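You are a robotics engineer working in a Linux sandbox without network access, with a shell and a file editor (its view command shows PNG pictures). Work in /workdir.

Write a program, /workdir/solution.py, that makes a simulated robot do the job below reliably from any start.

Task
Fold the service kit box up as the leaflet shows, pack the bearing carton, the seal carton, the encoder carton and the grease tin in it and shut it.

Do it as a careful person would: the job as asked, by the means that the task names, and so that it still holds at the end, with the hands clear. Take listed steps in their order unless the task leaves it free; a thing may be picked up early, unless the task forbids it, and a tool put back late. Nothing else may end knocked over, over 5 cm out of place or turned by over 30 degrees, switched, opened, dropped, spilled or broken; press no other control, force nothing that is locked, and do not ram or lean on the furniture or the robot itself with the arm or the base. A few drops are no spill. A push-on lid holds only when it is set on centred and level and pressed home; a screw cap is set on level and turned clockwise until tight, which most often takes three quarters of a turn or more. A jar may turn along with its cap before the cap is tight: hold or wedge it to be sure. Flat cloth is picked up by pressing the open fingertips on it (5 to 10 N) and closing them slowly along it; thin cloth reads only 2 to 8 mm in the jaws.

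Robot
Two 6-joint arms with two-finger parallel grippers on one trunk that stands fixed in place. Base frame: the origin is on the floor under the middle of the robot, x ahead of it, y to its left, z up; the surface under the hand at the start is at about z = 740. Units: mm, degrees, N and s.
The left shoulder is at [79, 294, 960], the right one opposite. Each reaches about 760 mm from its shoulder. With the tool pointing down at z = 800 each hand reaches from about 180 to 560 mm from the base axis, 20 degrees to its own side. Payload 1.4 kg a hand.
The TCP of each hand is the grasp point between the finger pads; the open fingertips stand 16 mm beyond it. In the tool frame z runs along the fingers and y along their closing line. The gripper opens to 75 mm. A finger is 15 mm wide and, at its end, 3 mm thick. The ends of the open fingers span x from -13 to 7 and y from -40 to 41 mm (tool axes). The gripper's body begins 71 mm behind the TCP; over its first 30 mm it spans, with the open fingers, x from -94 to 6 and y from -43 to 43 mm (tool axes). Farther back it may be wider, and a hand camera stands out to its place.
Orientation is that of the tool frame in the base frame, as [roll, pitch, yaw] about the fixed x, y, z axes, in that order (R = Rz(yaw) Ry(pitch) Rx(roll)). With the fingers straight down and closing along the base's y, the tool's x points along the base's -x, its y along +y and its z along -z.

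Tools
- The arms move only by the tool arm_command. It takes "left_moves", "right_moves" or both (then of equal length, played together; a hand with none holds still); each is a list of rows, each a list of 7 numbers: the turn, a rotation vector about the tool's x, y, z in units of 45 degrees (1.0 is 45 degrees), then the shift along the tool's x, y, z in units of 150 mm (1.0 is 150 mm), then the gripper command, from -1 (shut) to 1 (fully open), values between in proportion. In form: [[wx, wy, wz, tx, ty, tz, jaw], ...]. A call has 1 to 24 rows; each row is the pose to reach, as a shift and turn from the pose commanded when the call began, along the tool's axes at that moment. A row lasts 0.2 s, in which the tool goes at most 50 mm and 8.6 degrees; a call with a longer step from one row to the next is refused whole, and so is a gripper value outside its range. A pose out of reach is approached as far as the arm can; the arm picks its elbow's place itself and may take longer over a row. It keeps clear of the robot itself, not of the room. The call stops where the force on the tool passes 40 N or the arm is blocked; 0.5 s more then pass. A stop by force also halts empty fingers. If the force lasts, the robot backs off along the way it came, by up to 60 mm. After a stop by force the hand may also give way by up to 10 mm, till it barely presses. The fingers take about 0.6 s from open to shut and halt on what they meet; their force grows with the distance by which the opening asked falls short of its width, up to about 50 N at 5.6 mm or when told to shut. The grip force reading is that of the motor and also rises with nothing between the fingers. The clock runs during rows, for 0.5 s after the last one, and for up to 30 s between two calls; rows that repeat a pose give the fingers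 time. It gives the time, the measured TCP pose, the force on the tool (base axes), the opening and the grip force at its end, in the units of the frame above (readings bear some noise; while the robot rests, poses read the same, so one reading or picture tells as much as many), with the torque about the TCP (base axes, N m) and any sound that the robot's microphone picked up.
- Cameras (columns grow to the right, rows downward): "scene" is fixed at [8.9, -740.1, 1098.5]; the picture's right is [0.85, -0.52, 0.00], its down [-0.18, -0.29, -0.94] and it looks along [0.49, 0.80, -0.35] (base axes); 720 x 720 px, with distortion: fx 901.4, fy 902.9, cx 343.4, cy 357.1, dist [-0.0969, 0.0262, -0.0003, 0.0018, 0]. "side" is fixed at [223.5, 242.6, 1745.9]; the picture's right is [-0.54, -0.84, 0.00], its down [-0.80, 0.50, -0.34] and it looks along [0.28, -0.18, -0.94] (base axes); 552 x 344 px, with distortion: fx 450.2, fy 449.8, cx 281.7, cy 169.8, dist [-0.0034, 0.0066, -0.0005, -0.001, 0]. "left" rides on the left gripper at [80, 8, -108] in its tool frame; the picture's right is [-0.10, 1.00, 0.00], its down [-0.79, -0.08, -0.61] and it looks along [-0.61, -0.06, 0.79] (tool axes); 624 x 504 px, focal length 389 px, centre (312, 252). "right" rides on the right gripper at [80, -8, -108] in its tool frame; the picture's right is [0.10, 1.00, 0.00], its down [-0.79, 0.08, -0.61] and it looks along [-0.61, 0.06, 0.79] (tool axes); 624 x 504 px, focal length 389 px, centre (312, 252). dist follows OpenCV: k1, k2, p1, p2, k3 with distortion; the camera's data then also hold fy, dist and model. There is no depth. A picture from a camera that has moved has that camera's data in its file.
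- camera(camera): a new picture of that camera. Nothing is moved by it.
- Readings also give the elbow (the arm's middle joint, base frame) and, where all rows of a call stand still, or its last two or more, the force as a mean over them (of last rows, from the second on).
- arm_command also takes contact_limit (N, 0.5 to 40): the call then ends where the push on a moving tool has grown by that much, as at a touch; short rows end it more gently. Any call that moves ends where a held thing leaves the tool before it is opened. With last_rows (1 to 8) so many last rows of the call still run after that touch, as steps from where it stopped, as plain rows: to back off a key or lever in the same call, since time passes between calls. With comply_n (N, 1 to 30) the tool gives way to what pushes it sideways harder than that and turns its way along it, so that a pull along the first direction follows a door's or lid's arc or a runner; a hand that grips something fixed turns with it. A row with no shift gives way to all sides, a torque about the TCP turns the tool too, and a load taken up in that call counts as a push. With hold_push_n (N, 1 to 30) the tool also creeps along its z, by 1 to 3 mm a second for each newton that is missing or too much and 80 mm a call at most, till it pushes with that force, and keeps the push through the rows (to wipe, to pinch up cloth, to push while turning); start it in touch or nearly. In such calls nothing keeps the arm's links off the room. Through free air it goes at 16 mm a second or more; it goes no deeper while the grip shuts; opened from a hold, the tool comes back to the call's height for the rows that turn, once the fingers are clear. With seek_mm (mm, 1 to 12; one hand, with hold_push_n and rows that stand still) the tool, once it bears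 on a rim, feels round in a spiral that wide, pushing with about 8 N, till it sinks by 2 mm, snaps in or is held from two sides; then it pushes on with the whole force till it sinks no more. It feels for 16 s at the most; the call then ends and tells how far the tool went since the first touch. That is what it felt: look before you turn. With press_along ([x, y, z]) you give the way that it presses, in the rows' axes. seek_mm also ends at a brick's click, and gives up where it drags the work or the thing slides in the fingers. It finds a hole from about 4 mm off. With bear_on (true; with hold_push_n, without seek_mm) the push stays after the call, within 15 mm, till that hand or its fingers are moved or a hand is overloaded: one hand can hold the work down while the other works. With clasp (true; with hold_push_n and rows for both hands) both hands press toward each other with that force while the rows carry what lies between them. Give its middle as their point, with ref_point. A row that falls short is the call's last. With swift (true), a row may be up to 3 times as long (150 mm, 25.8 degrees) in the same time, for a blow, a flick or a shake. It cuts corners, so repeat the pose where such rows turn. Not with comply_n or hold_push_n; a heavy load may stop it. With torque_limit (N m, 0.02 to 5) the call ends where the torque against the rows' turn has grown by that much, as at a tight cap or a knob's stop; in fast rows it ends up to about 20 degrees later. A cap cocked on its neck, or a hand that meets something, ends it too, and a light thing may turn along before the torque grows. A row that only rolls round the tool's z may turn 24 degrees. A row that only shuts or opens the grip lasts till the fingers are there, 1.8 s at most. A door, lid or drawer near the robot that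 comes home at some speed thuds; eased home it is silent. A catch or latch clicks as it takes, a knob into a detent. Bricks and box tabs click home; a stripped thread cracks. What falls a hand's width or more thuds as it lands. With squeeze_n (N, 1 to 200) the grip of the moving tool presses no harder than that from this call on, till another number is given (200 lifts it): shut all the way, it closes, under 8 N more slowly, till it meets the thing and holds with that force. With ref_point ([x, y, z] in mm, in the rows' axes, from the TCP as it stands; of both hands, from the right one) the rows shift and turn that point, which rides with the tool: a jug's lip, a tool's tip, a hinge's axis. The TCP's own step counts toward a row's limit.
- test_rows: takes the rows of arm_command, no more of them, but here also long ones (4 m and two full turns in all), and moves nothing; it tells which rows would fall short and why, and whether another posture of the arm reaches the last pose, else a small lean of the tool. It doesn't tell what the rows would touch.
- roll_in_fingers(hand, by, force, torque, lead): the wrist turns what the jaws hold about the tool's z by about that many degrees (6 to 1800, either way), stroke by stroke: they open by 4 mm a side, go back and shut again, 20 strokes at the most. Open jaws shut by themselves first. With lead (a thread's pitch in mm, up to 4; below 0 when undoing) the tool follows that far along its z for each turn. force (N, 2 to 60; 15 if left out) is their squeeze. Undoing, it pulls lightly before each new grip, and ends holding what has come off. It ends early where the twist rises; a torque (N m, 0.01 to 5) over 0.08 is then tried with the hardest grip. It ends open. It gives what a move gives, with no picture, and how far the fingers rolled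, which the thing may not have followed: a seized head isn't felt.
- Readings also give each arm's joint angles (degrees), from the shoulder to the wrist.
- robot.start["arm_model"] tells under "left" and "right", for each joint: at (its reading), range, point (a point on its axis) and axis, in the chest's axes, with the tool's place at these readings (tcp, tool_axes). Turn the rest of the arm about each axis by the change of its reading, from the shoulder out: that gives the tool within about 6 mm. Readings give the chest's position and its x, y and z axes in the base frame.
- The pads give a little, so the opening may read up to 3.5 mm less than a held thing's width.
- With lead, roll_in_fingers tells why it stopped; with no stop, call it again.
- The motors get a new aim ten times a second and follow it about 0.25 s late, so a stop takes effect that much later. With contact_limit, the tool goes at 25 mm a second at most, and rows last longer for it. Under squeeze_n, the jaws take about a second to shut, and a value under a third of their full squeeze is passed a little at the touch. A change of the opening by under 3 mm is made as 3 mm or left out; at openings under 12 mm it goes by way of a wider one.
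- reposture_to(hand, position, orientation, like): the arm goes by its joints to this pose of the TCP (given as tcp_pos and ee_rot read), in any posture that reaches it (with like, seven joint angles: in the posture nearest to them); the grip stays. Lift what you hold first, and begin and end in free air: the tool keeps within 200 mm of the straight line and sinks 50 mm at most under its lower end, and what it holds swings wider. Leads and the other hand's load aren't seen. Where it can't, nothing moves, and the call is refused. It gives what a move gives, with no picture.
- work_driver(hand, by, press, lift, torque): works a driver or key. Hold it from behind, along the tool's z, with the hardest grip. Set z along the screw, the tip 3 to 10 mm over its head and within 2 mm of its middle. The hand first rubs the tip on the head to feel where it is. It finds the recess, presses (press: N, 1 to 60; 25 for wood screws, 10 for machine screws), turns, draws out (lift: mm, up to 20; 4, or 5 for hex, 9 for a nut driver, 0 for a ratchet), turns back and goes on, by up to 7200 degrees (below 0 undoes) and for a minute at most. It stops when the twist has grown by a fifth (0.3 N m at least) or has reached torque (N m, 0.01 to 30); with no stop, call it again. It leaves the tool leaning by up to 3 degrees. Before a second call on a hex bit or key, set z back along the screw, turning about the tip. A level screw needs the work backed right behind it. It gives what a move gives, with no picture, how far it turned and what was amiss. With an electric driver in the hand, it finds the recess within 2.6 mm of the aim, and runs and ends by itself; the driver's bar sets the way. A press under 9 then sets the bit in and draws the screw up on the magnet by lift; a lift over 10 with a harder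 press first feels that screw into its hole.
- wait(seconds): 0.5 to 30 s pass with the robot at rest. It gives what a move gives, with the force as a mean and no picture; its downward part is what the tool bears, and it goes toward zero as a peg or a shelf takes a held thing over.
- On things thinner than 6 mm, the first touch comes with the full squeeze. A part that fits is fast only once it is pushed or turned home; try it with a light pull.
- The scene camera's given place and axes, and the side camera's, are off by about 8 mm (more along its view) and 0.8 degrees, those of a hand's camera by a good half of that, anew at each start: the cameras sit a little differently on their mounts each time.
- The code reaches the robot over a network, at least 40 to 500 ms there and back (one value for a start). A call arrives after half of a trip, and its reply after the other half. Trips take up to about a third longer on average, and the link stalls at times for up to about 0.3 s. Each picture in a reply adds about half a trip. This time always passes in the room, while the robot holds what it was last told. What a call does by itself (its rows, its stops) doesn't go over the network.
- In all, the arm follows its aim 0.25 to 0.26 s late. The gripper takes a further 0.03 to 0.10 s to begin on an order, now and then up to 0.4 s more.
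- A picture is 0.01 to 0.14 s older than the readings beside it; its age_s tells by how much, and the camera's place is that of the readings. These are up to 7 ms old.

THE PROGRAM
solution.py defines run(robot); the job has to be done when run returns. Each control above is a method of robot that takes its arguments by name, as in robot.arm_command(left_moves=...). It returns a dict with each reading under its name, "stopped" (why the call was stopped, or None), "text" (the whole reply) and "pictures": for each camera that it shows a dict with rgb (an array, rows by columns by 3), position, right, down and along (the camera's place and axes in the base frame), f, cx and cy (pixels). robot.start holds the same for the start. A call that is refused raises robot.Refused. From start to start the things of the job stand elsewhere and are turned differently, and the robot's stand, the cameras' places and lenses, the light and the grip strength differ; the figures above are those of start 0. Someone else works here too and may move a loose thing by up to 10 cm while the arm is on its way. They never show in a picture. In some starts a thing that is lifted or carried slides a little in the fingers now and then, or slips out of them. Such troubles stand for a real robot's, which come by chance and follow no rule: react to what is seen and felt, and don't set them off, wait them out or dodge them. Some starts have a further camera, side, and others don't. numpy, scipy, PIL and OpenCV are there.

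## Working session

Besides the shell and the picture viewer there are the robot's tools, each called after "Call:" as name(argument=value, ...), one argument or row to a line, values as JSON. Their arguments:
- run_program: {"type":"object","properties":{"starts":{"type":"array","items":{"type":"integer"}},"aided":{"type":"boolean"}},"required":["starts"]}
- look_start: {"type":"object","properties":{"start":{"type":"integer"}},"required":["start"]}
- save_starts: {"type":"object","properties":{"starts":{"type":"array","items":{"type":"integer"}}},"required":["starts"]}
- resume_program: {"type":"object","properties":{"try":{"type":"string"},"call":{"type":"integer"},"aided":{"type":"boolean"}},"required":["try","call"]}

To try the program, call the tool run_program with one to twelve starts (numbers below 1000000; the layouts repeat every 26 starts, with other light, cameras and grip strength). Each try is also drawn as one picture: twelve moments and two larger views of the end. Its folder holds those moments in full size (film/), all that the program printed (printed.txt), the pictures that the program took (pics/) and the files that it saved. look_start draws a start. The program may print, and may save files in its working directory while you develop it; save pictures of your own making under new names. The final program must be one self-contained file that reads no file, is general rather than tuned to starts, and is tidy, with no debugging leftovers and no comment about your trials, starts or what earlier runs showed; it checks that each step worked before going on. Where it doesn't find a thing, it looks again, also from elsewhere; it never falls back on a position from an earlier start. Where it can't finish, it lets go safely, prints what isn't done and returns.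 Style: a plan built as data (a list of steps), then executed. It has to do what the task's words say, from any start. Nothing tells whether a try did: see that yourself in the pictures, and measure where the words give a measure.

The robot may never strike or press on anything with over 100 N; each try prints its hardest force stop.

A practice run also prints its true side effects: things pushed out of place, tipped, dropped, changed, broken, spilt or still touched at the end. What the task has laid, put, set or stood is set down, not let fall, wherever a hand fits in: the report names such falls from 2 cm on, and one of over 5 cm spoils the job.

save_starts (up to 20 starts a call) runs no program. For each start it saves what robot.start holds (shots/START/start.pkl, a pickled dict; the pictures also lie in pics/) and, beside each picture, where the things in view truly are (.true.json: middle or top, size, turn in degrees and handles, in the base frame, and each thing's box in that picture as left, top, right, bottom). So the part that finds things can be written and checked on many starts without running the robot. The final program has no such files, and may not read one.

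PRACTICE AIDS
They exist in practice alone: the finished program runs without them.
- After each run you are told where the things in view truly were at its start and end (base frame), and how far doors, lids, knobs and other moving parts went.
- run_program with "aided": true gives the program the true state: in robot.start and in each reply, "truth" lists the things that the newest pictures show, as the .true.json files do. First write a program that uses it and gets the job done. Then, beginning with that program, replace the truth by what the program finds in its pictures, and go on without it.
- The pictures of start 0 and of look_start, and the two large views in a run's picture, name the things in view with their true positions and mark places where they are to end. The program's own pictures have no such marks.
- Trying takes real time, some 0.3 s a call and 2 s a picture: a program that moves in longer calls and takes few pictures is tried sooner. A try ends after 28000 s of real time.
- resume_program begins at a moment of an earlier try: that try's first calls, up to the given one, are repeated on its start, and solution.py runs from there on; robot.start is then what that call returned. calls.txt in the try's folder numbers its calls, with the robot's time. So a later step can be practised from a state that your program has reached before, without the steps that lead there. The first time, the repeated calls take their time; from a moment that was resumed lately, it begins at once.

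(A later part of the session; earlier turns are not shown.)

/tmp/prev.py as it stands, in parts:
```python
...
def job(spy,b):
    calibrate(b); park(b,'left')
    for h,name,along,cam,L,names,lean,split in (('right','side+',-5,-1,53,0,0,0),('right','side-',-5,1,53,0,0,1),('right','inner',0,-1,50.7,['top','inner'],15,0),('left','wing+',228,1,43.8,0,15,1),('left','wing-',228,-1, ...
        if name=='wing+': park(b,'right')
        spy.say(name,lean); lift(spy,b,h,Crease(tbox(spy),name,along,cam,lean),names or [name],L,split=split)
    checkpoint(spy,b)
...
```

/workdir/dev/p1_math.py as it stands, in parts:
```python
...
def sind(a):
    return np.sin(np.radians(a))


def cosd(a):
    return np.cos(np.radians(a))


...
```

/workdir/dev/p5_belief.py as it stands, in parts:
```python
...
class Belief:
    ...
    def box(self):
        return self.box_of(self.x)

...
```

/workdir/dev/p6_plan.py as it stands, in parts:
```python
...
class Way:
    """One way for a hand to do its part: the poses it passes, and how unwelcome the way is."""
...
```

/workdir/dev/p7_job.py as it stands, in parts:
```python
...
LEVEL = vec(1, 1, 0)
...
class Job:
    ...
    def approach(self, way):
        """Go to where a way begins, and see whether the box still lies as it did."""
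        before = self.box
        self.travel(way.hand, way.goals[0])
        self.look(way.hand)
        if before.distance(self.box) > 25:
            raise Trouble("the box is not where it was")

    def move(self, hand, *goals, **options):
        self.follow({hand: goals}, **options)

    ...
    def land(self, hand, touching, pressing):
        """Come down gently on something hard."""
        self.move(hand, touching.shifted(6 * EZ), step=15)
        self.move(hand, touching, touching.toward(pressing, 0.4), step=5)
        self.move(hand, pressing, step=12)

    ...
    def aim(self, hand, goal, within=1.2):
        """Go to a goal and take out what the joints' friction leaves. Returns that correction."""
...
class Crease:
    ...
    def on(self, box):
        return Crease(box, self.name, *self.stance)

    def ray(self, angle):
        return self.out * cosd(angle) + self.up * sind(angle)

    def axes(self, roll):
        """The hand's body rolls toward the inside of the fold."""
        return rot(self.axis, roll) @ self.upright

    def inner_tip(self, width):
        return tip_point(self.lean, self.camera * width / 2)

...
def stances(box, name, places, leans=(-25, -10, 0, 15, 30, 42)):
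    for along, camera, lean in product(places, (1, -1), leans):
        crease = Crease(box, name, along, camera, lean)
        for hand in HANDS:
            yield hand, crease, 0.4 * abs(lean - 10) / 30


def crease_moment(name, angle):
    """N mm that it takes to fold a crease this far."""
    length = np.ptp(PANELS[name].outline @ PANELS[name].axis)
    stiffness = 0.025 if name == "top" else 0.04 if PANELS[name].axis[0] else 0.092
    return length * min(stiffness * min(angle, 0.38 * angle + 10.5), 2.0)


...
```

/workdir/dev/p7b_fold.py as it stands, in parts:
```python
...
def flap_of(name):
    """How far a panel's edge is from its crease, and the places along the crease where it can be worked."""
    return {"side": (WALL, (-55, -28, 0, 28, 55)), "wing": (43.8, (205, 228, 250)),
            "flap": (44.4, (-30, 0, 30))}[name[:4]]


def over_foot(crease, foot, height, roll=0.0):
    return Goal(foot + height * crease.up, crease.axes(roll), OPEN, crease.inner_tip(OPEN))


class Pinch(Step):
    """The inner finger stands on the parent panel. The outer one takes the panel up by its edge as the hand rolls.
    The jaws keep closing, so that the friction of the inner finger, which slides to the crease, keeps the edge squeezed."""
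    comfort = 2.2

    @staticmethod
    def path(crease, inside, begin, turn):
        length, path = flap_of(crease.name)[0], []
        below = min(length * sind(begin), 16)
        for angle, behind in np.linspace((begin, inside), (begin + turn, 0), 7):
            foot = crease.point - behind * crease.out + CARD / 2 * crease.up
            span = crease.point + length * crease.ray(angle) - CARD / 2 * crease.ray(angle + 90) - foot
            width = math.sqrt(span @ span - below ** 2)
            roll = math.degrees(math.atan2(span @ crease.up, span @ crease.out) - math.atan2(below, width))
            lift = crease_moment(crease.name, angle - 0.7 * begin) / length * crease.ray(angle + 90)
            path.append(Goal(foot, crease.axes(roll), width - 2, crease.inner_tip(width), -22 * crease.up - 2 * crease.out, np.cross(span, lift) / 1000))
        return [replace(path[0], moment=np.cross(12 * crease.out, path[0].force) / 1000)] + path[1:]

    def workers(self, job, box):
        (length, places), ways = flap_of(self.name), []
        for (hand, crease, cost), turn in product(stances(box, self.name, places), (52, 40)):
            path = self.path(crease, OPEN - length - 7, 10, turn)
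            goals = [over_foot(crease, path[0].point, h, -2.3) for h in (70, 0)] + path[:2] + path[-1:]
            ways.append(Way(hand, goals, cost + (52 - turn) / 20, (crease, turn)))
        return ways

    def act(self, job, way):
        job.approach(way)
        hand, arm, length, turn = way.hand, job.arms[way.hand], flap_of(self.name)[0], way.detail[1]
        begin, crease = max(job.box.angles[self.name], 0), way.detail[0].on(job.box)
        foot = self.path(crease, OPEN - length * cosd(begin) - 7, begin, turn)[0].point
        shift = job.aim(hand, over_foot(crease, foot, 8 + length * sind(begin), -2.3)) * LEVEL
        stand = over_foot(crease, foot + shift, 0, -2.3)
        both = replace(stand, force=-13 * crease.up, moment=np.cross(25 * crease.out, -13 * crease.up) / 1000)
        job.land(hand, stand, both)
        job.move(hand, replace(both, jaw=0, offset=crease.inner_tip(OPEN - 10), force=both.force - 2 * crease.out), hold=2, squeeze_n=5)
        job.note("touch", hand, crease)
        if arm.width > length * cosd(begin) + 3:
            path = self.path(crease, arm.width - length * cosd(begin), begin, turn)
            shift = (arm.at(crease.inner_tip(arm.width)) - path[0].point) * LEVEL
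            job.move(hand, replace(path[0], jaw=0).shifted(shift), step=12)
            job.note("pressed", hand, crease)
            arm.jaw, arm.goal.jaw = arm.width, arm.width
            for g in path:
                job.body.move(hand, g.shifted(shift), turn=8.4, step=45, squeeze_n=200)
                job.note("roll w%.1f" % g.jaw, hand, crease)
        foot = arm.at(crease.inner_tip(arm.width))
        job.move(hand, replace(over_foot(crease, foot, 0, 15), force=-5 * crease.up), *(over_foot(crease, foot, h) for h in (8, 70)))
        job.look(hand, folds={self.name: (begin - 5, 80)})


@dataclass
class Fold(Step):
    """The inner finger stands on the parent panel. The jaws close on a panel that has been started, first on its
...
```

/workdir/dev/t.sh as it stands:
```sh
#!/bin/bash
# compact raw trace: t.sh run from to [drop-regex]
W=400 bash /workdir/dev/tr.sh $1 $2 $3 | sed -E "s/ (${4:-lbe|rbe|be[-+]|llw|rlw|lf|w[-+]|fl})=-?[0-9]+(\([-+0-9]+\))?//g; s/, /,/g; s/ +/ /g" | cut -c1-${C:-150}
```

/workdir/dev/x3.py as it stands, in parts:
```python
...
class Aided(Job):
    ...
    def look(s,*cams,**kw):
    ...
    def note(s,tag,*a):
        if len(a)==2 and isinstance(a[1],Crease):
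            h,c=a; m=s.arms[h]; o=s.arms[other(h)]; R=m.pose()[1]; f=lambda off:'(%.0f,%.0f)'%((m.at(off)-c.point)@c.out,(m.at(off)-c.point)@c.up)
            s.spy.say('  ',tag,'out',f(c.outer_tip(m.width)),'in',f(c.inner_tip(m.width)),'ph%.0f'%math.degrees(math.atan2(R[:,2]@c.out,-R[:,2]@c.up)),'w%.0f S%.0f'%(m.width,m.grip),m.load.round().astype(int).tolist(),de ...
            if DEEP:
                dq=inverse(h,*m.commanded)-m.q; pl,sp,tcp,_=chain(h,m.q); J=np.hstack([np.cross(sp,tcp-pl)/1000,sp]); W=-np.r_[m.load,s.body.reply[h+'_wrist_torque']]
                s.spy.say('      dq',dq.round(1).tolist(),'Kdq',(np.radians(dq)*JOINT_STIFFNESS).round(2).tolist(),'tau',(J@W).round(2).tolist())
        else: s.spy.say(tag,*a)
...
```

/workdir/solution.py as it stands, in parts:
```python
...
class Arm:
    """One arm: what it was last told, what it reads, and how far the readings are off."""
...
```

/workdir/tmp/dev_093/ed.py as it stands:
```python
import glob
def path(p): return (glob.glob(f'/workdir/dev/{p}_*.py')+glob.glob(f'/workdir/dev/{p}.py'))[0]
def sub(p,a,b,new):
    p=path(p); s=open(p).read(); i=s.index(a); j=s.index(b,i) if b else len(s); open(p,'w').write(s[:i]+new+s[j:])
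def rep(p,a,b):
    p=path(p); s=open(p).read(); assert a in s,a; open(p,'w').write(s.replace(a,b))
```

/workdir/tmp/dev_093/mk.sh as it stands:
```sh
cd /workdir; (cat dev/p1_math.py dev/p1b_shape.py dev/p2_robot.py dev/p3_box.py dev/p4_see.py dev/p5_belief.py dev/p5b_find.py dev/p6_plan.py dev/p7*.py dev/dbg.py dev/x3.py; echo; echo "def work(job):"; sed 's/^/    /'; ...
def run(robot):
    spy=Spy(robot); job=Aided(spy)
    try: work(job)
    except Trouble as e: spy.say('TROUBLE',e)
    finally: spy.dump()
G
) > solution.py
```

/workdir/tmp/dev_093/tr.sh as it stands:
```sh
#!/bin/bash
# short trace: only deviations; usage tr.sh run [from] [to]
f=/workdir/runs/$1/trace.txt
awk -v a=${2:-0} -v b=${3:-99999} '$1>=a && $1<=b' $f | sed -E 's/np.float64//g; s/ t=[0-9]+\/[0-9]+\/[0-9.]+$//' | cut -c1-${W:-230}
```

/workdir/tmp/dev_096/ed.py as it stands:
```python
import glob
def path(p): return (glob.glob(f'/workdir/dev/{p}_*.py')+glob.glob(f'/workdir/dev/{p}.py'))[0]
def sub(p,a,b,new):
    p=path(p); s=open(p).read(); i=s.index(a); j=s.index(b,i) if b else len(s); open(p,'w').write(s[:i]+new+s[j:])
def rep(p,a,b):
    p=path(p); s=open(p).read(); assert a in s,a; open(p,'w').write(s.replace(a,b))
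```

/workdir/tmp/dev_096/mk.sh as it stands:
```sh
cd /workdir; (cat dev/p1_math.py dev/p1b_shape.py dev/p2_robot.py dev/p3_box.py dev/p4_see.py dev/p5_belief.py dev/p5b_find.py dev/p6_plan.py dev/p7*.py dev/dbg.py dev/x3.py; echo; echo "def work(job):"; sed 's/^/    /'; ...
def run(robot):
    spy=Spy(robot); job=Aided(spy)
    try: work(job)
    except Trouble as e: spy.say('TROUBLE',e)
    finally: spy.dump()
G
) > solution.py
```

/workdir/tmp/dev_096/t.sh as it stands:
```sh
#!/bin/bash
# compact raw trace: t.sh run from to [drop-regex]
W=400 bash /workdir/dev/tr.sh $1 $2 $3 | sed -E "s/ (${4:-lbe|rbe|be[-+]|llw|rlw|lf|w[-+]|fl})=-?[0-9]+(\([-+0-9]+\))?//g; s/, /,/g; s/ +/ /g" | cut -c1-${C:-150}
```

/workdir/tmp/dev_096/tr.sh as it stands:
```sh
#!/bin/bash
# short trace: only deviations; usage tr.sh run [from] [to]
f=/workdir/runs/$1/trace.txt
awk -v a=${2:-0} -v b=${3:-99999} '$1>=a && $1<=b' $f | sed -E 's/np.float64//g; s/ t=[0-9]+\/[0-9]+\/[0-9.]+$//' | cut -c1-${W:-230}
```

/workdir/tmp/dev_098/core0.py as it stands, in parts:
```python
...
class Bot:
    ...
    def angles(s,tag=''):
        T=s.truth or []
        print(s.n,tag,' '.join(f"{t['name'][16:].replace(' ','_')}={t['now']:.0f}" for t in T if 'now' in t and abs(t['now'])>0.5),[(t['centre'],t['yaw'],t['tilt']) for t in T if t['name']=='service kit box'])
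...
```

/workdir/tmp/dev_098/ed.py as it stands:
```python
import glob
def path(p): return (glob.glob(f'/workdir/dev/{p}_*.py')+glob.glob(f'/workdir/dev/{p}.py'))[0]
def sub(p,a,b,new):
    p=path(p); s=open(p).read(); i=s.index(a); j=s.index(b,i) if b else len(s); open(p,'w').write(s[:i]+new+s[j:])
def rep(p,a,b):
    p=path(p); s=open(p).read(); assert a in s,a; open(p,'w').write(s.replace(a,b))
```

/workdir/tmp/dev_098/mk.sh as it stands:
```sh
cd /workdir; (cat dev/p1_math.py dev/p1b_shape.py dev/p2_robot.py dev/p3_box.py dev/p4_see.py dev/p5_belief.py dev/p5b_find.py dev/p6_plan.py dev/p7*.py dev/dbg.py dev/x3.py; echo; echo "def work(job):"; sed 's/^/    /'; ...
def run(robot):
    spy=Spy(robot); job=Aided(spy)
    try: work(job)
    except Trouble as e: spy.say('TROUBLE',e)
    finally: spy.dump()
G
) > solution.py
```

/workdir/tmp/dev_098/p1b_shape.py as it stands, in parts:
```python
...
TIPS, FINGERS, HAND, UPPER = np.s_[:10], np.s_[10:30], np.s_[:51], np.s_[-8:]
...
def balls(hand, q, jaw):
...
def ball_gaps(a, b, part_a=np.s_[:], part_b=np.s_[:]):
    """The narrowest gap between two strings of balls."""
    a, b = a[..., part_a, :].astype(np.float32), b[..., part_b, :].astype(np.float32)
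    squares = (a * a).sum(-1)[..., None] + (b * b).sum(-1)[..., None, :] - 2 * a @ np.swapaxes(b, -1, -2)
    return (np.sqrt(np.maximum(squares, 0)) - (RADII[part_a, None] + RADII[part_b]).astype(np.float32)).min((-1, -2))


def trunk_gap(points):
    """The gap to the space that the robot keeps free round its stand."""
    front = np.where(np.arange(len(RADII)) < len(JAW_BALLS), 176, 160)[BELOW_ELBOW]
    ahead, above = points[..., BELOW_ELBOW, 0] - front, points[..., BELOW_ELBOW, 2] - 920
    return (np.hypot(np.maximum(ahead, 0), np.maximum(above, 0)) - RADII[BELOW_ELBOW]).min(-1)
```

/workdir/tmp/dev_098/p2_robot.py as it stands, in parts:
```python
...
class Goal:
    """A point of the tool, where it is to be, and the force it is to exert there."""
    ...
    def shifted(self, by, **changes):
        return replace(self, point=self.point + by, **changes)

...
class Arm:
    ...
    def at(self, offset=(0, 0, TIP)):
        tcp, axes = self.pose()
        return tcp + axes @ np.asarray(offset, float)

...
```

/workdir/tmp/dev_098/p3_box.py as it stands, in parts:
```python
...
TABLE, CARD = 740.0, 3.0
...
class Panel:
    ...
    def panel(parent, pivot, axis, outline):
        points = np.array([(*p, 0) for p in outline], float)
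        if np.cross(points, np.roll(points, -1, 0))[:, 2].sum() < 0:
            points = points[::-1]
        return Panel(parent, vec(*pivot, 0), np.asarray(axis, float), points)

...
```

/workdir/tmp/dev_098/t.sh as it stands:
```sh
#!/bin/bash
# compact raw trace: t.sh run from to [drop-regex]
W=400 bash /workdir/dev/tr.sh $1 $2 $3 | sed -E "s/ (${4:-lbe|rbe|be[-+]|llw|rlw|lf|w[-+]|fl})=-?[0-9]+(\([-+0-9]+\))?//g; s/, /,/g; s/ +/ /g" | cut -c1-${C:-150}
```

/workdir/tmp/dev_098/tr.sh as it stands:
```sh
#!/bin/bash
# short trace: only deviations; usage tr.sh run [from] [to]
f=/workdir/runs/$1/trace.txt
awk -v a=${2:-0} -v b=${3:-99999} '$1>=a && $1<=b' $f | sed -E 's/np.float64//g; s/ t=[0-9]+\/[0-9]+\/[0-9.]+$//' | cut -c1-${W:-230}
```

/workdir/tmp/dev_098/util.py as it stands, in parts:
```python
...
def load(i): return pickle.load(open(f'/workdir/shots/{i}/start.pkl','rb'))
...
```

Call:
resume_program(
  try="104_start3",
  call=98,
  aided=true,
)

```text
start 3: the program ran to its end; ended at 197 s after 38 calls; force stops 0; side effects: none; picture: runs/107_start3/film.png
truly, at the start (base frame, mm): service kit box middle [396.0, -126.0, 741.0], turned -21.0 degrees; bearing carton middle [249.0, -349.0, 748.0], turned 89.0 degrees; service kit box inside top [397.0, -125.0, 743.0], turned -21.0 degrees; seal carton middle [406.0, -490.0, 748.0], turned 38.0 degrees; encoder carton middle [607.0, 362.0, 749.0], turned 141.0 degrees; grease tin middle [323.0, 404.0, 749.0], turned -61.0 degrees; service kit box front wall middle [357.0, -227.0, 741.0], turned to -0.0 degrees (shut 90.0, open 0.0); service kit box wall top middle [346.0, -255.0, 741.0], turned to -0.0 degrees (shut 90.0, open 0.0); service kit box inner wall middle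 [335.0, -282.0, 741.0], turned to -0.0 degrees (shut 90.0, open 0.0); service kit box right front ear middle [467.0, -270.0, 741.0], turned to -0.0 degrees (shut 90.0, open 0.0); service kit box left front ear middle [247.0, -183.0, 741.0], turned to -0.0 degrees (shut 90.0, open 0.0); service kit box left back ear middle [325.0, 17.0, 741.0], turned to 0.0 degrees (shut 90.0, open 0.0); service kit box right side middle [506.0, -169.0, 741.0], turned to 0.0 degrees (shut 90.0, open 0.0); service kit box left side middle [286.0, -83.0, 741.0], turned to 0.0 degrees (shut 90.0, open 0.0); service kit box left lid wing middle [374.0, 113.0, 741.0], turned to 0.0 degrees (shut 90.0, open 0.0); service kit box back wall middle [436.0, -26.0, 741.0], turned to -0.0 degrees (shut 90.0, open 0.0)
truly, at the end (base frame, mm): service kit box middle [374.0, -121.0, 741.0], turned -21.0 degrees; bearing carton middle [249.0, -349.0, 748.0], turned 89.0 degrees; service kit box inside top [375.0, -119.0, 743.0], turned -21.0 degrees; seal carton middle [406.0, -490.0, 748.0], turned 38.0 degrees; encoder carton middle [607.0, 362.0, 749.0], turned 141.0 degrees; grease tin middle [323.0, 404.0, 749.0], turned -61.0 degrees; service kit box right front ear middle [447.0, -263.0, 742.0], turned to 0.4 degrees (shut 90.0, open 0.0); service kit box right side middle [485.0, -162.0, 742.0], turned to 0.1 degrees (shut 90.0, open 0.0); service kit box front wall middle [336.0, -222.0, 742.0], turned to 0.3 degrees (shut 90.0, open 0.0); service kit box wall top middle [326.0, -250.0, 742.0], turned to -0.0 degrees (shut 90.0, open 0.0); service kit box inner wall middle [315.0, -278.0, 742.0], turned to -0.0 degrees (shut 90.0, open 0.0); service kit box right back ear middle [523.0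, -62.0, 742.0], turned to 0.2 degrees (shut 90.0, open 0.0); service kit box back wall middle [412.0, -20.0, 742.0], turned to 0.0 degrees (shut 90.0, open 0.0); service kit box left front ear middle [238.0, -185.0, 764.0], turned to -0.0 degrees (shut 90.0, open 0.0); service kit box left side middle [276.0, -84.0, 765.0], turned to 59.9 degrees (shut 90.0, open 0.0); service kit box left back ear middle [314.0, 17.0, 764.0], turned to 0.1 degrees (shut 90.0, open 0.0)
truly, parts that move: service kit box front wall turns from 90 (shut) to 0 (open) degrees: -0 at the start, -0 to 0.3 on the way, 0.3 at the end; service kit box wall top turns from 90 (shut) to 0 (open) degrees: -0 at the start, -0 to -0 on the way, -0 at the end; service kit box inner wall turns from 90 (shut) to 0 (open) degrees: -0 at the start, -0 to -0 on the way, -0 at the end; service kit box right front ear turns from 90 (shut) to 0 (open) degrees: -0 at the start, -0 to 0.4 on the way, 0.4 at the end; service kit box left front ear turns from 90 (shut) to 0 (open) degrees: -0 at the start, -0 to -0 on the way, -0 at the end; service kit box left back ear turns from 90 (shut) to 0 (open) degrees: 0 at the start, 0 to 0.1 on the way, 0.1 at the end; service kit box right side turns from 90 (shut) to 0 (open) degrees: 0 at the start, 0 to 8.4 on the way, 0.1 at the end; service kit box left side turns from 90 (shut) to 0 (open) degrees: 0 at the start, 0 to 60.4 on the way, 59.9 at the end
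```

```bash
cd /workdir; C=130 bash dev/t.sh 107_start3 98 200 | grep -v "look r \["
```

```text
98 == pinch side+ [('right',[(-55,1,0),52],1.0)]
106 touch out (51,-4) in (-16,-1) ph-2 w67 S4 [3,-1,10] 42mm 6° | [-1,0,-1] ls=60 @377,-123,-20
107 pressed out (52,-6) in (-15,-3) ph-2 w67 S4 [3,0,18] 59mm 8° | [1,1,0] ls=60 @377,-123,-20
108 roll w65.1 out (52,-6) in (-15,-3) ph-2 w67 S4 [2,-1,18] 59mm 8° | [0,0,0] ls=60 @377,-123,-20
109 roll w62.5 out (51,1) in (-13,-3) ph4 w64 S6 [3,-1,17] 59mm 8° | [1,0,0] rs=8 ls=60 @376,-123,-20
110 roll w59.7 out (47,9) in (-12,-3) ph11 w59 S0 [4,0,19] 65mm 9° | [0,-1,1] ls=60 @376,-122,-20
111 roll w56.9 out (40,15) in (-12,-3) ph19 w55 S0 [1,0,20] 70mm 11° | [0,-1,0] ls=60 @376,-122,-20
112 roll w54.2 out (37,22) in (-12,-4) ph28 w55 S0 [1,1,21] 78mm 13° | [1,0,0] ls=60 @376,-122,-20
113 roll w51.8 out (28,27) in (-11,-4) ph38 w50 S0 [-2,0,22] 81mm 15° | [0,-1,0] ls=60 @376,-122,-20
114 roll w49.9 out (23,33) in (-11,-4) ph48 w50 S0 [-4,1,24] 82mm 16° | [0,0,0] ls=60 @376,-122,-20
117 look r s+ [[0,2,0]] [(116,0),(221,2)] box 380,-124,-21 d(4,-2,-0.6) s-=60 s+=0 
117 == pinch side+ [('right',[(-55,1,0),52],1.0)]
125 touch out (50,-5) in (-17,-2) ph-3 w67 S4 [4,-1,11] 40mm 6° | [0,0,0] ls=60 @376,-122,-20
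126 pressed out (50,-6) in (-17,-3) ph-3 w67 S3 [2,-1,19] 58mm 8° | [1,0,0] ls=60 @376,-122,-20
127 roll w64.6 out (49,-6) in (-17,-3) ph-3 w66 S14 [3,-1,19] 57mm 8° | [0,0,0] ls=60 @376,-122,-20
128 roll w62.1 out (49,1) in (-15,-3) ph4 w64 S7 [4,0,19] 58mm 7° | [0,1,-1] rs=8 ls=60 @375,-122,-21
129 roll w59.3 out (45,8) in (-13,-3) ph11 w59 S0 [5,0,19] 63mm 9° | [2,0,0] ls=60 @374,-121,-21
130 roll w56.6 out (39,14) in (-13,-4) ph19 w55 S0 [2,0,20] 69mm 11° | [0,0,0] ls=60 @374,-121,-21
131 roll w54.0 out (36,22) in (-13,-4) ph28 w55 S0 [2,1,21] 77mm 13° | [1,0,0] ls=60 @374,-121,-21
132 roll w51.7 out (28,27) in (-13,-4) ph37 w51 S0 [-2,0,22] 80mm 15° | [0,0,0] ls=60 @374,-121,-21
133 roll w49.8 out (21,34) in (-13,-4) ph48 w51 S0 [-4,1,24] 81mm 16° | [1,0,0] ls=60 @374,-121,-21
136 look r s+ [[2,0,0]] [(117,0),(220,1)] box 378,-123,-21 d(4,-2,0.1) s-=60 s+=0 
136 LEFT ['pinch side+']
```

```bash
cd /workdir/dev; python3 - <<'EOF'
from ed import *
rep('p7b','''            for g in path:
                job.body.move(hand, g.shifted(shift), turn=8.4, step=45, squeeze_n=200)
                job.note("roll w%.1f" % g.jaw, hand, crease)
''','''            job.body.move(hand, *(g.shifted(shift, jaw=g.jaw - 3) for g in path), turn=8.4, step=45, squeeze_n=200)
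            job.note("roll", hand, crease)
''')
EOF
cd ..; bash dev/mk.sh < tmp/b1.txt; python3 -c "import solution"
```

```text
(no output)
```

Call:
resume_program(
  try="104_start3",
  call=98,
  aided=true,
)

```text
start 3: the program ran to its end; ended at 190 s after 27 calls; force stops 0; side effects: none; picture: runs/108_start3/film.png
truly, at the start (base frame, mm): service kit box middle [396.0, -126.0, 741.0], turned -21.0 degrees; bearing carton middle [249.0, -349.0, 748.0], turned 89.0 degrees; service kit box inside top [397.0, -125.0, 743.0], turned -21.0 degrees; seal carton middle [406.0, -490.0, 748.0], turned 38.0 degrees; encoder carton middle [607.0, 362.0, 749.0], turned 141.0 degrees; grease tin middle [323.0, 404.0, 749.0], turned -61.0 degrees; service kit box front wall middle [357.0, -227.0, 741.0], turned to -0.0 degrees (shut 90.0, open 0.0); service kit box wall top middle [346.0, -255.0, 741.0], turned to -0.0 degrees (shut 90.0, open 0.0); service kit box inner wall middle [335.0, -282.0, 741.0], turned to -0.0 degrees (shut 90.0, open 0.0); service kit box right front ear middle [467.0, -270.0, 741.0], turned to -0.0 degrees (shut 90.0, open 0.0); service kit box left front ear middle [247.0, -183.0, 741.0], turned to -0.0 degrees (shut 90.0, open 0.0); service kit box left back ear middle [325.0, 17.0, 741.0], turned to 0.0 degrees (shut 90.0, open 0.0); service kit box right side middle [506.0, -169.0, 741.0], turned to 0.0 degrees (shut 90.0, open 0.0); service kit box left side middle [286.0, -83.0, 741.0], turned to 0.0 degrees (shut 90.0, open 0.0); service kit box left lid wing middle [374.0, 113.0, 741.0], turned to 0.0 degrees (shut 90.0, open 0.0); service kit box back wall middle [436.0, -26.0, 741.0], turned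 to -0.0 degrees (shut 90.0, open 0.0)
truly, at the end (base frame, mm): service kit box middle [370.0, -118.0, 741.0], turned -21.0 degrees; bearing carton middle [249.0, -349.0, 748.0], turned 89.0 degrees; service kit box inside top [370.0, -116.0, 743.0], turned -21.0 degrees; seal carton middle [406.0, -490.0, 748.0], turned 38.0 degrees; encoder carton middle [607.0, 362.0, 749.0], turned 141.0 degrees; grease tin middle [323.0, 404.0, 749.0], turned -61.0 degrees; service kit box right side middle [480.0, -160.0, 742.0], turned to 1.8 degrees (shut 90.0, open 0.0); service kit box right front ear middle [441.0, -261.0, 743.0], turned to 0.4 degrees (shut 90.0, open 0.0); service kit box front wall middle [331.0, -219.0, 742.0], turned to 0.5 degrees (shut 90.0, open 0.0); service kit box wall top middle [320.0, -246.0, 742.0], turned to -0.0 degrees (shut 90.0, open 0.0); service kit box right back ear middle [519.0, -60.0, 742.0], turned to 0.2 degrees (shut 90.0, open 0.0); service kit box inner wall middle [309.0, -274.0, 742.0], turned to -0.0 degrees (shut 90.0, open 0.0); service kit box back wall middle [409.0, -17.0, 742.0], turned to 0.0 degrees (shut 90.0, open 0.0); service kit box left side middle [272.0, -80.0, 765.0], turned to 59.6 degrees (shut 90.0, open 0.0); service kit box left front ear middle [233.0, -180.0, 764.0], turned to -0.0 degrees (shut 90.0, open 0.0); service kit box right lid wing middle [548.0, 43.0, 742.0], turned to 0.1 degrees (shut 90.0, open 0.0)
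truly, parts that move: service kit box front wall turns from 90 (shut) to 0 (open) degrees: -0 at the start, -0 to 0.5 on the way, 0.5 at the end; service kit box wall top turns from 90 (shut) to 0 (open) degrees: -0 at the start, -0 to -0 on the way, -0 at the end; service kit box inner wall turns from 90 (shut) to 0 (open) degrees: -0 at the start, -0 to -0 on the way, -0 at the end; service kit box right front ear turns from 90 (shut) to 0 (open) degrees: -0 at the start, -0 to 0.4 on the way, 0.4 at the end; service kit box left front ear turns from 90 (shut) to 0 (open) degrees: -0 at the start, -0 to -0 on the way, -0 at the end; service kit box left back ear turns from 90 (shut) to 0 (open) degrees: 0 at the start, 0 to 0.1 on the way, 0.1 at the end; service kit box right side turns from 90 (shut) to 0 (open) degrees: 0 at the start, 0 to 1.8 on the way, 1.8 at the end; service kit box left side turns from 90 (shut) to 0 (open) degrees: 0 at the start, 0 to 60.4 on the way, 59.6 at the end
```

```bash
cd /workdir; C=130 bash dev/t.sh 108_start3 98 200 | grep -v "look r \["
```

```text
98 == pinch side+ [('right',[(-55,1,0),52],1.0)]
106 touch out (51,-5) in (-17,-2) ph-2 w68 S7 [5,-2,10] 42mm 6° | [0,0,0] ls=60 @377,-124,-20
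107 pressed out (52,-6) in (-16,-3) ph-2 w68 S6 [4,0,17] 58mm 8° | [0,0,0] ls=60 @377,-124,-20
108 roll out (23,31) in (-8,-4) ph48 w47 S0 [-3,0,21] 82mm 16° | [0,1,0] ls=60 @374,-122,-21
111 look r s+ [[2,2,0]] [(115,0),(222,2)] box 379,-123,-21 d(5,-1,0.2) s-=60 s+=0 
111 == pinch side+ [('right',[(-55,1,0),52],1.0)]
120 touch out (50,-5) in (-15,-2) ph-3 w64 S4 [5,0,11] 41mm 6° | [0,1,1] ls=60 @374,-121,-21
121 pressed out (49,-6) in (-15,-3) ph-3 w64 S4 [3,-1,18] 58mm 8° | [0,-1,0] ls=60 @374,-121,-21
122 roll out (22,29) in (-8,-4) ph48 w45 S0 [0,-2,16] 81mm 16° | [0,0,0] rs=2 ls=60 @370,-118,-21
125 look r s+ [[6,0,0]] [(120,0),(220,1)] box 374,-120,-21 d(4,-2,-0.4) s-=60 s+=2 
125 LEFT ['pinch side+']
```

```bash
cd /workdir/dev; python3 - <<'EOF'
from ed import *
sub('p7b','class Pinch(Step):','@dataclass\nclass Fold','''class Pinch(Step):
    """The inner finger stands on the parent panel. The outer one is squeezed to the panel's
    edge and takes it up as the hand rolls."""
    comfort = 2.2

    @staticmethod
    def path(crease, inside, begin, turn):
        """As the hand rolls, the inner finger slides to the crease."""
        length, path = flap_of(crease.name)[0], []
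        below = min(length * sind(begin), 16)
        for angle in np.linspace(begin, begin + turn, 10):
            foot = crease.point - inside * np.interp(angle - begin, (10, 35), (1, 0.2)) * crease.out + CARD / 2 * crease.up
            span = crease.point + length * crease.ray(angle) - CARD / 2 * crease.ray(angle + 90) - foot
            width = math.sqrt(span @ span - below ** 2)
            roll = math.degrees(math.atan2(span @ crease.up, span @ crease.out) - math.atan2(below, width))
            lift = crease_moment(crease.name, angle - 0.7 * begin) / length * crease.ray(angle + 90)
            force = -24 * crease.up - np.interp(roll, (-2, 10), (2, 6)) * crease.out
            path.append(Goal(foot, crease.axes(roll), 0, crease.inner_tip(width), force, np.cross(span, lift) / 1000))
        return [replace(path[0], moment=np.cross(12 * crease.out, path[0].force) / 1000)] + path[1:]

    def workers(self, job, box):
        (length, places), ways = flap_of(self.name), []
        for (hand, crease, cost), turn in product(stances(box, self.name, places), (52, 40)):
            path = [replace(g, jaw=length + 10) for g in self.path(crease, 11, 10, turn)]
            goals = [over_foot(crease, path[0].point, h, -2.3) for h in (70, 0)] + path[:3] + path[-1:]
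            ways.append(Way(hand, goals, cost + (52 - turn) / 20, (crease, turn)))
        return ways

    def act(self, job, way):
        job.approach(way)
        hand, arm, length, turn = way.hand, job.arms[way.hand], flap_of(self.name)[0], way.detail[1]
        begin, crease = max(job.box.angles[self.name], 0), way.detail[0].on(job.box)
        foot = self.path(crease, 11 + begin / 3, begin, turn)[0].point
        shift = job.aim(hand, over_foot(crease, foot, 8 + length * sind(begin), -2.3)) * LEVEL
        stand = over_foot(crease, foot + shift, 0, -2.3)
        both = replace(stand, force=-13 * crease.up, moment=np.cross(25 * crease.out, -13 * crease.up) / 1000)
        job.land(hand, stand, both)
        job.move(hand, replace(both, jaw=0, offset=crease.inner_tip(length + 12), force=both.force - 2 * crease.out), hold=2, squeeze_n=5)
        job.note("touch", hand, crease)
        if arm.width > length * cosd(begin) + 3:
            path = self.path(crease, arm.width - length * cosd(begin), begin, turn)
            shift = (arm.at(crease.inner_tip(arm.width)) - path[0].point) * LEVEL
            job.move(hand, path[0].shifted(shift), step=12)
            for part in (path[:1], path[1:]):
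                if not job.body.move(hand, *(g.shifted(shift) for g in part), turn=6, step=30, squeeze_n=18):
                    break
                job.note("roll", hand, crease)
        foot = arm.at(crease.inner_tip(arm.width))
        job.move(hand, replace(over_foot(crease, foot, 0, 15), force=-5 * crease.up), *(over_foot(crease, foot, h) for h in (8, 70)))
        job.look(hand, folds={self.name: (begin - 5, 80)})


''')
EOF
cd ..; bash dev/mk.sh < tmp/b1.txt; python3 -c "import solution"
```

```text
(no output)
```

Call:
resume_program(
  try="104_start3",
  call=98,
  aided=true,
)

```text
start 3: the program ran to its end; ended at 233 s after 46 calls; force stops 0; side effects: none; picture: runs/109_start3/film.png
truly, at the start (base frame, mm): service kit box middle [396.0, -126.0, 741.0], turned -21.0 degrees; bearing carton middle [249.0, -349.0, 748.0], turned 89.0 degrees; service kit box inside top [397.0, -125.0, 743.0], turned -21.0 degrees; seal carton middle [406.0, -490.0, 748.0], turned 38.0 degrees; encoder carton middle [607.0, 362.0, 749.0], turned 141.0 degrees; grease tin middle [323.0, 404.0, 749.0], turned -61.0 degrees; service kit box front wall middle [357.0, -227.0, 741.0], turned to -0.0 degrees (shut 90.0, open 0.0); service kit box wall top middle [346.0, -255.0, 741.0], turned to -0.0 degrees (shut 90.0, open 0.0); service kit box inner wall middle [335.0, -282.0, 741.0], turned to -0.0 degrees (shut 90.0, open 0.0); service kit box right front ear middle [467.0, -270.0, 741.0], turned to -0.0 degrees (shut 90.0, open 0.0); service kit box left front ear middle [247.0, -183.0, 741.0], turned to -0.0 degrees (shut 90.0, open 0.0); service kit box left back ear middle [325.0, 17.0, 741.0], turned to 0.0 degrees (shut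 90.0, open 0.0); service kit box right side middle [506.0, -169.0, 741.0], turned to 0.0 degrees (shut 90.0, open 0.0); service kit box left side middle [286.0, -83.0, 741.0], turned to 0.0 degrees (shut 90.0, open 0.0); service kit box left lid wing middle [374.0, 113.0, 741.0], turned to 0.0 degrees (shut 90.0, open 0.0); service kit box back wall middle [436.0, -26.0, 741.0], turned to -0.0 degrees (shut 90.0, open 0.0)
truly, at the end (base frame, mm): service kit box middle [390.0, -128.0, 741.0], turned -25.0 degrees; bearing carton middle [249.0, -349.0, 748.0], turned 89.0 degrees; service kit box inside top [391.0, -126.0, 743.0], turned -25.0 degrees; seal carton middle [406.0, -490.0, 748.0], turned 38.0 degrees; encoder carton middle [607.0, 362.0, 749.0], turned 141.0 degrees; grease tin middle [323.0, 404.0, 749.0], turned -61.0 degrees; service kit box right front ear middle [447.0, -273.0, 757.0], turned to 0.1 degrees (shut 90.0, open 0.0); service kit box right side middle [493.0, -175.0, 757.0], turned to 35.6 degrees (shut 90.0, open 0.0); service kit box front wall middle [345.0, -226.0, 742.0], turned to 0.2 degrees (shut 90.0, open 0.0); service kit box wall top middle [332.0, -253.0, 742.0], turned to -0.0 degrees (shut 90.0, open 0.0); service kit box right back ear middle [538.0, -78.0, 757.0], turned to 0.2 degrees (shut 90.0, open 0.0); service kit box inner wall middle [320.0, -280.0, 742.0], turned to -0.0 degrees (shut 90.0, open 0.0); service kit box back wall middle [435.0, -30.0, 742.0], turned to 0.0 degrees (shut 90.0, open 0.0); service kit box left front ear middle [244.0, -179.0, 760.0], turned to -0.0 degrees (shut 90.0, open 0.0); service kit box left side middle [289.0, -81.0, 760.0], turned to 42.8 degrees (shut 90.0, open 0.0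); service kit box right lid wing middle [577.0, 22.0, 742.0], turned to 0.0 degrees (shut 90.0, open 0.0)
truly, parts that move: service kit box front wall turns from 90 (shut) to 0 (open) degrees: -0 at the start, -0 to 0.3 on the way, 0.2 at the end; service kit box wall top turns from 90 (shut) to 0 (open) degrees: -0 at the start, -0 to -0 on the way, -0 at the end; service kit box inner wall turns from 90 (shut) to 0 (open) degrees: -0 at the start, -0 to -0 on the way, -0 at the end; service kit box right front ear turns from 90 (shut) to 0 (open) degrees: -0 at the start, -0 to 0.1 on the way, 0.1 at the end; service kit box left front ear turns from 90 (shut) to 0 (open) degrees: -0 at the start, -0 to -0 on the way, -0 at the end; service kit box left back ear turns from 90 (shut) to 0 (open) degrees: 0 at the start, 0 to 0.1 on the way, 0.1 at the end; service kit box right side turns from 90 (shut) to 0 (open) degrees: 0 at the start, 0 to 74.5 on the way, 35.6 at the end; service kit box left side turns from 90 (shut) to 0 (open) degrees: 0 at the start, 0 to 60.4 on the way, 42.8 at the end
```

```bash
cd /workdir; C=130 bash dev/t.sh 109_start3 98 200 | grep -v "look r \["
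```

```text
98 awkward pinch side+ 2.4 to [355. -80.] -30.0
98 slide left side- (35,1,15) 0.2
101 look l [[-2,1,-1]] [(107,0)] box 380,-126,-21 d(3,-2,-0.6) s-=60 
113 look ls [[-42,40,1]] [(65,19),(155,13),(440,0)] box 387,-129,-24 d(-5,3,-0.4) s-=43(+16) 
113 HELPED side-
113 == pinch side+ [('right',[(-55,1,0),52],2.3)]
123 touch out (51,-5) in (-12,-2) ph-3 w63 S6 [4,-1,10] 41mm 6° | [0,0,-1] ls=43 @393,-132,-24
125 roll out (50,-8) in (-12,-4) ph-3 w62 S15 [7,-1,20] 64mm 8° | [0,0,-1] ls=43 @393,-132,-24
126 roll out (10,11) in (-6,-4) ph45 w22 S0 [2,-2,16] 84mm 17° | [0,0,-1] rs=18 ls=43 @391,-129,-25
129 look r s+ [[2,1,0]] [(66,0),(209,1)] box 393,-131,-25 d(2,-2,0.1) s-=43 s+=18(-3) 
129 == pinch side+ [('right',[(-55,1,0),52],2.4)]
138 touch out (48,-5) in (-19,-2) ph-2 w67 S4 [4,-1,12] 40mm 6° | [0,0,0] rs=19 ls=43 @391,-129,-25
140 roll out (47,-7) in (-19,-3) ph-3 w66 S14 [5,0,20] 62mm 8° | [0,0,-1] rs=19 ls=43 @391,-129,-25
141 roll out (23,29) in (-9,-5) ph46 w47 S6 [5,-2,16] 94mm 19° | [1,0,0] rs=74 ls=43 @391,-129,-25
144 look r s+ [[2,0,0]] [(54,0),(201,0)] box 391,-129,-25 d(1,-1,-0.1) s-=43 s+=36 
144 CHECKPOINT 144
144 LEFT []
```

```bash
cd /workdir; cat tmp/t6.py; python3 - <<'EOF'
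import pickle,numpy as np
for run,n in (('104_start1',192),('104_start17',124)):
    L=pickle.load(open(f'runs/{run}/log.pkl','rb'))
    for k,name,r,_ in L:
        if n-3<=k<=n and name=='arm_command':
            print(k,r['stopped'],r['right_ft_force'],r['right_wrist_torque'],r['right_joint angles'],r['right_grip_width'],r['right_finger_force'])
EOF
C=150 bash dev/t.sh 104_start1 184 196;  C=150 bash dev/t.sh 104_start17 118 127
```

```text
import sys,pickle; sys.path.insert(0,'/workdir')
from solution import *
run=sys.argv[1]; L=pickle.load(open(f'runs/{run}/log.pkl','rb'))
for n in map(int,sys.argv[2:]):
    r=[x for x in L if x[0]==n][0][2]; T={t['name'].replace('service kit box','').strip():t for t in r['truth']}
    b=T['']; R=rot(EZ,b['yaw'])
    for h in HANDS:
        a=Arm(h,r); P=(balls(h,a.q,a.width)-vec(*b['centre'][:2],743))@R
        print(n,h,'tip',P[:2].mean(0).round(),'palm',P[30:42].mean(0).round(),'wrist',P[44].round(),'cam',P[47].round(),'link',P[48:53].round().tolist())
189 None [3.5, 0.4, 16.8] [-0.3, 0.54, 0.03] [35.6, 32.7, 0.0, 121.6, 2.1, 100.9, -58.4] 50.3 0.0
190 None [3.7, -1.3, 18.4] [-0.07, 0.23, -0.01] [39.9, 31.0, 0.0, 134.2, -20.1, 109.6, -57.1] 37.4 11.1
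191 None [-0.5, -0.9, 22.5] [-0.03, 0.34, 0.04] [41.2, 30.0, 0.0, 135.6, -21.3, 111.9, -56.7] 26.4 17.5
192 stopped in row 1 (right hand): the force on the tool passed its limit at 40 N (the readings are from after the stop); the commanded pose is now the measured one [1.7, 2.0, 0.4] [0.02, 0.02, -0.05] [41.8, 31.1, 0.0, 136.4, -22.8, 112.0, -56.5] 17.9 1.1
121 None [0.4, 0.3, 22.1] [0.15, 0.54, -0.06] [24.3, 51.8, 0.0, 82.5, 49.3, 89.1, -52.7] 66.6 4.1
122 None [1.1, -0.4, 21.0] [0.24, 0.45, -0.05] [24.3, 51.8, 0.0, 82.5, 49.4, 89.1, -52.6] 66.2 15.0
123 None [2.5, 0.7, 19.8] [0.26, 0.71, 0.05] [27.9, 43.6, 0.0, 97.3, 33.4, 97.6, -49.4] 61.4 10.4
124 stopped in row 2 (right hand): the force on the tool passed its limit at 40 N (the readings are from after the stop); the commanded pose is now the measured one [0.8, -0.2, 0.3] [-0.04, 0.0, 0.0] [27.8, 43.3, 0.0, 97.3, 33.3, 98.7, -49.6] 57.3 0.0
186 stand out (50,-1) in (-25,-1) ph-0 w75 S0 [0,-1,10] 21mm 2° | [1,0,0] ls=68 rs=30 @338,-114,2
187 at w70.1 out (45,-3) in (-26,-3) ph-0 w72 S0 [7,2,17] 57mm 8° | [0,0,-1] ls=68 rs=30 @338,-114,2
188 at w61.8 out (36,10) in (-24,-2) ph12 w62 S0 [5,0,18] 72mm 11° | [1,0,0] ls=68 rs=49 @337,-114,2
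189 at w50.2 out (22,18) in (-23,-4) ph25 w50 S0 [4,0,17] 86mm 15° | [0,0,0] ls=68 rs=63 @331,-112,1
190 at w35.9 out (9,24) in (-20,1) ph39 w37 S11 [4,-1,18] 100mm 19° | [0,1,-1] ls=68 rs=75 @324,-110,1
191 at w24.5 out (1,27) in (-19,10) ph40 w26 S18 [0,-1,22] 100mm 19° | [0,0,0] ls=68 rs=87 @324,-110,1
192 ! stopped in row 1 (right hand): the force on the tool passed its limit at 40 N (the readings are from after the stop); the commanded pose is now 
196 look r s+ [[19,-4,0]] [(52,0),(198,0),(380,1)] box 314,-110,1 d(-5,-1,-0.3) s-=68 s+=57 
196 CHECKPOINT 196
196 awkward press side- 20.0 to [380. -80.] 15.0
196 slide left side+ (35,-1,42) 0.9
120 touch out (49,-4) in (-17,-1) ph-3 w67 S4 [-1,-3,11] 41mm 6° | [0,1,0] ls=65 rs=8 @347,-81,-14
122 roll out (50,-5) in (-16,-2) ph-3 w66 S15 [1,0,21] 57mm 6° | [0,-1,0] ls=65 rs=7 @347,-81,-14
123 roll out (48,9) in (-13,-2) ph10 w61 S10 [2,1,20] 59mm 8° | [-1,0,0] ls=65 rs=23 @347,-81,-14
124 ! stopped in row 2 (right hand): the force on the tool passed its limit at 40 N (the readings are from after the stop); the commanded pose is now 
127 look r s+ [[2,0,0]] [(113,0),(229,0)] box 337,-76,-14 d(-8,4,0.6) s-=65 s+=8 
127 == pinch side+ [('right',(-55,1,0),0.8)]
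```

```bash
cd /workdir; cat dev/p1b_shape.py; sed -n 1,137p dev/p1_math.py | grep -n "JOINT_\|def \|WRIST"; python3 - <<'EOF'
import sys,pickle; sys.path.insert(0,'/workdir')
from solution import *
L=pickle.load(open('runs/104_start1/log.pkl','rb'))
for n in (188,189,190,191):
    r=[x for x in L if x[0]==n][0][2]; a=Arm('right',r); P=balls('right',a.q,a.width)
    print(n,a.q.round(),'trunk',trunk_gap(P).round(),'self',ball_gaps(P,P,HAND,UPPER).round(),'wrist',P[44].round(),'cam',P[47].round(), r['right_elbow'])
print(r['text'])
EOF
```

```text
# ------------------------------------------------------ the robot's shape
# The arm is a string of balls. Finger and hand balls are given as x, (y,) z, radius in the tool frame.

TIP_BALLS = np.array([(1, 13, 2), (3, 3, 3), (-12, 4, 3), (2, -8, 4), (-22, -6, 4)], float)
FINGER_BALLS = np.array([(1, -19, 5), (-1, -31, 7), (-4, -46, 10), (-36, -18, 5), (-52, -30, 6),
                         (-70, -42, 7), (-87, -48, 8), (-22, -30, 7), (-30, -46, 10), (-55, -48, 9)], float)
HAND_BALLS = np.array([(x, y, -78, 14) for x in (-80, -56, -32, -8) for y in (-30, 0, 30)]
                      + [(-44, 0, z, 32) for z in (-112, -140, -168)]
                      + [(15, 0, -128, 10), (48, 0, -128, 10), (84, 0, -124, 22)], float)
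JAW_BALLS = np.array([(x, s, z, r) for group in (TIP_BALLS, FINGER_BALLS) for x, z, r in group for s in (-1, 1)])
RADII = np.r_[JAW_BALLS[:, 3], HAND_BALLS[:, 3], [36] * 3, [30] * 2, [38], [31] * 6, [40] * 2, [35] * 6]
TIPS, FINGERS, HAND, UPPER = np.s_[:10], np.s_[10:30], np.s_[:51], np.s_[-8:]
BEYOND_TIPS, BEYOND_FINGERS, BELOW_ELBOW = np.s_[10:], np.s_[30:], np.s_[:54]
OUTERMOST = np.r_[2, 3, 14, 15, 22, 23, 30, 32, 33, 35, 36, 38, 39, 41:59]


def balls(hand, q, jaw):
    places, spins, tcp, axes = chain(hand, q)
    shoulder, elbow, knuckle, wrist = (places[..., k, :] for k in (1, 2, 3, 4))
    out = -spins[..., 4, :]
    crank = elbow + rot(EZ, q[..., 0]) @ rot(EY, q[..., 1] + q[..., 2] - 90) @ vec(60, 0, 60)
    tool = np.broadcast_to(np.vstack([JAW_BALLS, HAND_BALLS])[:, :3], q.shape[:-1] + (48, 3)).copy()
    tool[..., :30, 1] *= np.asarray(jaw)[..., None] / 2 + JAW_BALLS[:, 3]
    arm = [wrist + d * out for d in (10, 42, 72)] + [wrist + 60 * out + s * (knuckle - wrist - 60 * out) for s in (0.35, 0.7)]
    arm += [knuckle + s * (crank - knuckle) for s in np.arange(7) / 7] + [crank]
    arm += [elbow + s * (shoulder - elbow) for s in np.arange(7) / 6]
    return np.concatenate([tool @ np.swapaxes(axes, -1, -2) + tcp[..., None, :], np.stack(arm, -2)], -2)


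def ball_gaps(a, b, part_a=np.s_[:], part_b=np.s_[:]):
    """The narrowest gap between two strings of balls."""
    a, b = a[..., part_a, :].astype(np.float32), b[..., part_b, :].astype(np.float32)
    squares = (a * a).sum(-1)[..., None] + (b * b).sum(-1)[..., None, :] - 2 * a @ np.swapaxes(b, -1, -2)
    return (np.sqrt(np.maximum(squares, 0)) - (RADII[part_a, None] + RADII[part_b]).astype(np.float32)).min((-1, -2))


def trunk_gap(points):
    """The gap to the space that the robot keeps free round its stand."""
    front = np.where(np.arange(len(RADII)) < len(JAW_BALLS), 176, 160)[BELOW_ELBOW]
    ahead, above = points[..., BELOW_ELBOW, 0] - front, points[..., BELOW_ELBOW, 2] - 920
    return (np.hypot(np.maximum(ahead, 0), np.maximum(above, 0)) - RADII[BELOW_ELBOW]).min(-1)
18:def vec(*values):
22:def unit(v):
26:def sind(a):
30:def cosd(a):
34:def rot(axis, degrees):
42:def turn_of(matrix):
46:def turned_by(turn):
50:def wrap(degrees):
54:def heading(v):
58:def corners(*ranges):
62:def apply(matrices, vectors):
66:def tool_axes(facing, lean=0.0, roll=0.0):
75:SHOULDER_OFFSET, UPPER_ARM, WRIST_LINK = 20.0, 264.0, 74.0
77:WRIST_IN_TOOL = vec(-44, 0, -166.3)
79:JOINT_LOW = vec(-145, -88, 29, -88, -88, -118)
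80:JOINT_HIGH = vec(145, 118, 175, 88, 88, 118)
81:JOINT_STIFFNESS = vec(80, 80, 80, 20, 10, 10)  # N m / rad
82:WRIST_TORQUE = 3.3  # N m that a wrist joint can exert
85:def chain(hand, q):
97:    wrist = knuckle - WRIST_LINK * r4[..., 2]
101:    return places, spins, wrist - axes @ WRIST_IN_TOOL, axes
104:def forward(hand, q):
108:def inverse(hand, tcp, axes):
110:    w = tcp + axes @ WRIST_IN_TOOL - ARM_BASE[hand]
116:    out = np.hypot(w[..., 0], w[..., 1]) - SHOULDER_OFFSET + WRIST_LINK * sind(pitch)
117:    up = w[..., 2] + WRIST_LINK * cosd(pitch)
127:def joint_room(q):
129:    return np.minimum(q - JOINT_LOW, JOINT_HIGH - q).min(-1)
132:def yielding(hand, q, point, force, moment):
135:    turns = (apply(np.cross(spins, point[..., None, :] - places), force) / 1000 + apply(spins, moment)) / JOINT_STIFFNESS
188 [ 32.  39. 106.  23.   3. -61.] trunk 194.0 self 181.0 wrist [392. -94. 930.] cam [ 408. -218.  880.] [217.0, -201.9, 1166.0]
189 [ 36.  33. 122.   2.  11. -58.] trunk 138.0 self 183.0 wrist [346. -95. 921.] cam [ 371. -219.  874.] [192.0, -204.9, 1181.9]
190 [ 40.  31. 134. -20.  20. -57.] trunk 83.0 self 172.0 wrist [303. -96. 905.] cam [ 337. -219.  861.] [179.9, -199.8, 1186.0]
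191 [ 41.  30. 136. -21.  22. -57.] trunk 76.0 self 170.0 wrist [295. -93. 907.] cam [ 329. -218.  866.] [173.9, -200.1, 1189.1]
time: 280.5
left_tcp_pos: [339.3, 323.9, 1011.4]
left_ee_rot: [179.8, 4.0, -175.1]
left_ft_force: [-0.1, 0.1, -0.4]
left_wrist_torque: [0.03, -0.07, 0.0]
left_grip_width: 75.0
left_finger_force: 0.1
left_joint angles: [-4.7, 8.1, 0.0, 88.2, 79.7, 90.2, 0.1]
left_elbow: [117.0, 305.0, 1221.1]
right_tcp_pos: [406.4, -124.4, 777.7]
right_ee_rot: [-139.1, 3.8, -87.7]
right_ft_force: [-0.5, -0.9, 22.5]
right_wrist_torque: [-0.03, 0.34, 0.04]
right_grip_width: 26.4
right_finger_force: 17.5
right_joint angles: [41.2, 30.0, 0.0, 135.6, -21.3, 111.9, -56.7]
right_elbow: [173.9, -200.1, 1189.1]
right joints allow a turn about the tool's z of: [180.0, -60.0]
chest position: [-0.2, 0.2, 960.2]
chest axes: [[1.0, 0.0, 0.0004], [0.0, 1.0, -0.0001], [-0.0004, 0.0001, 1.0]]
```

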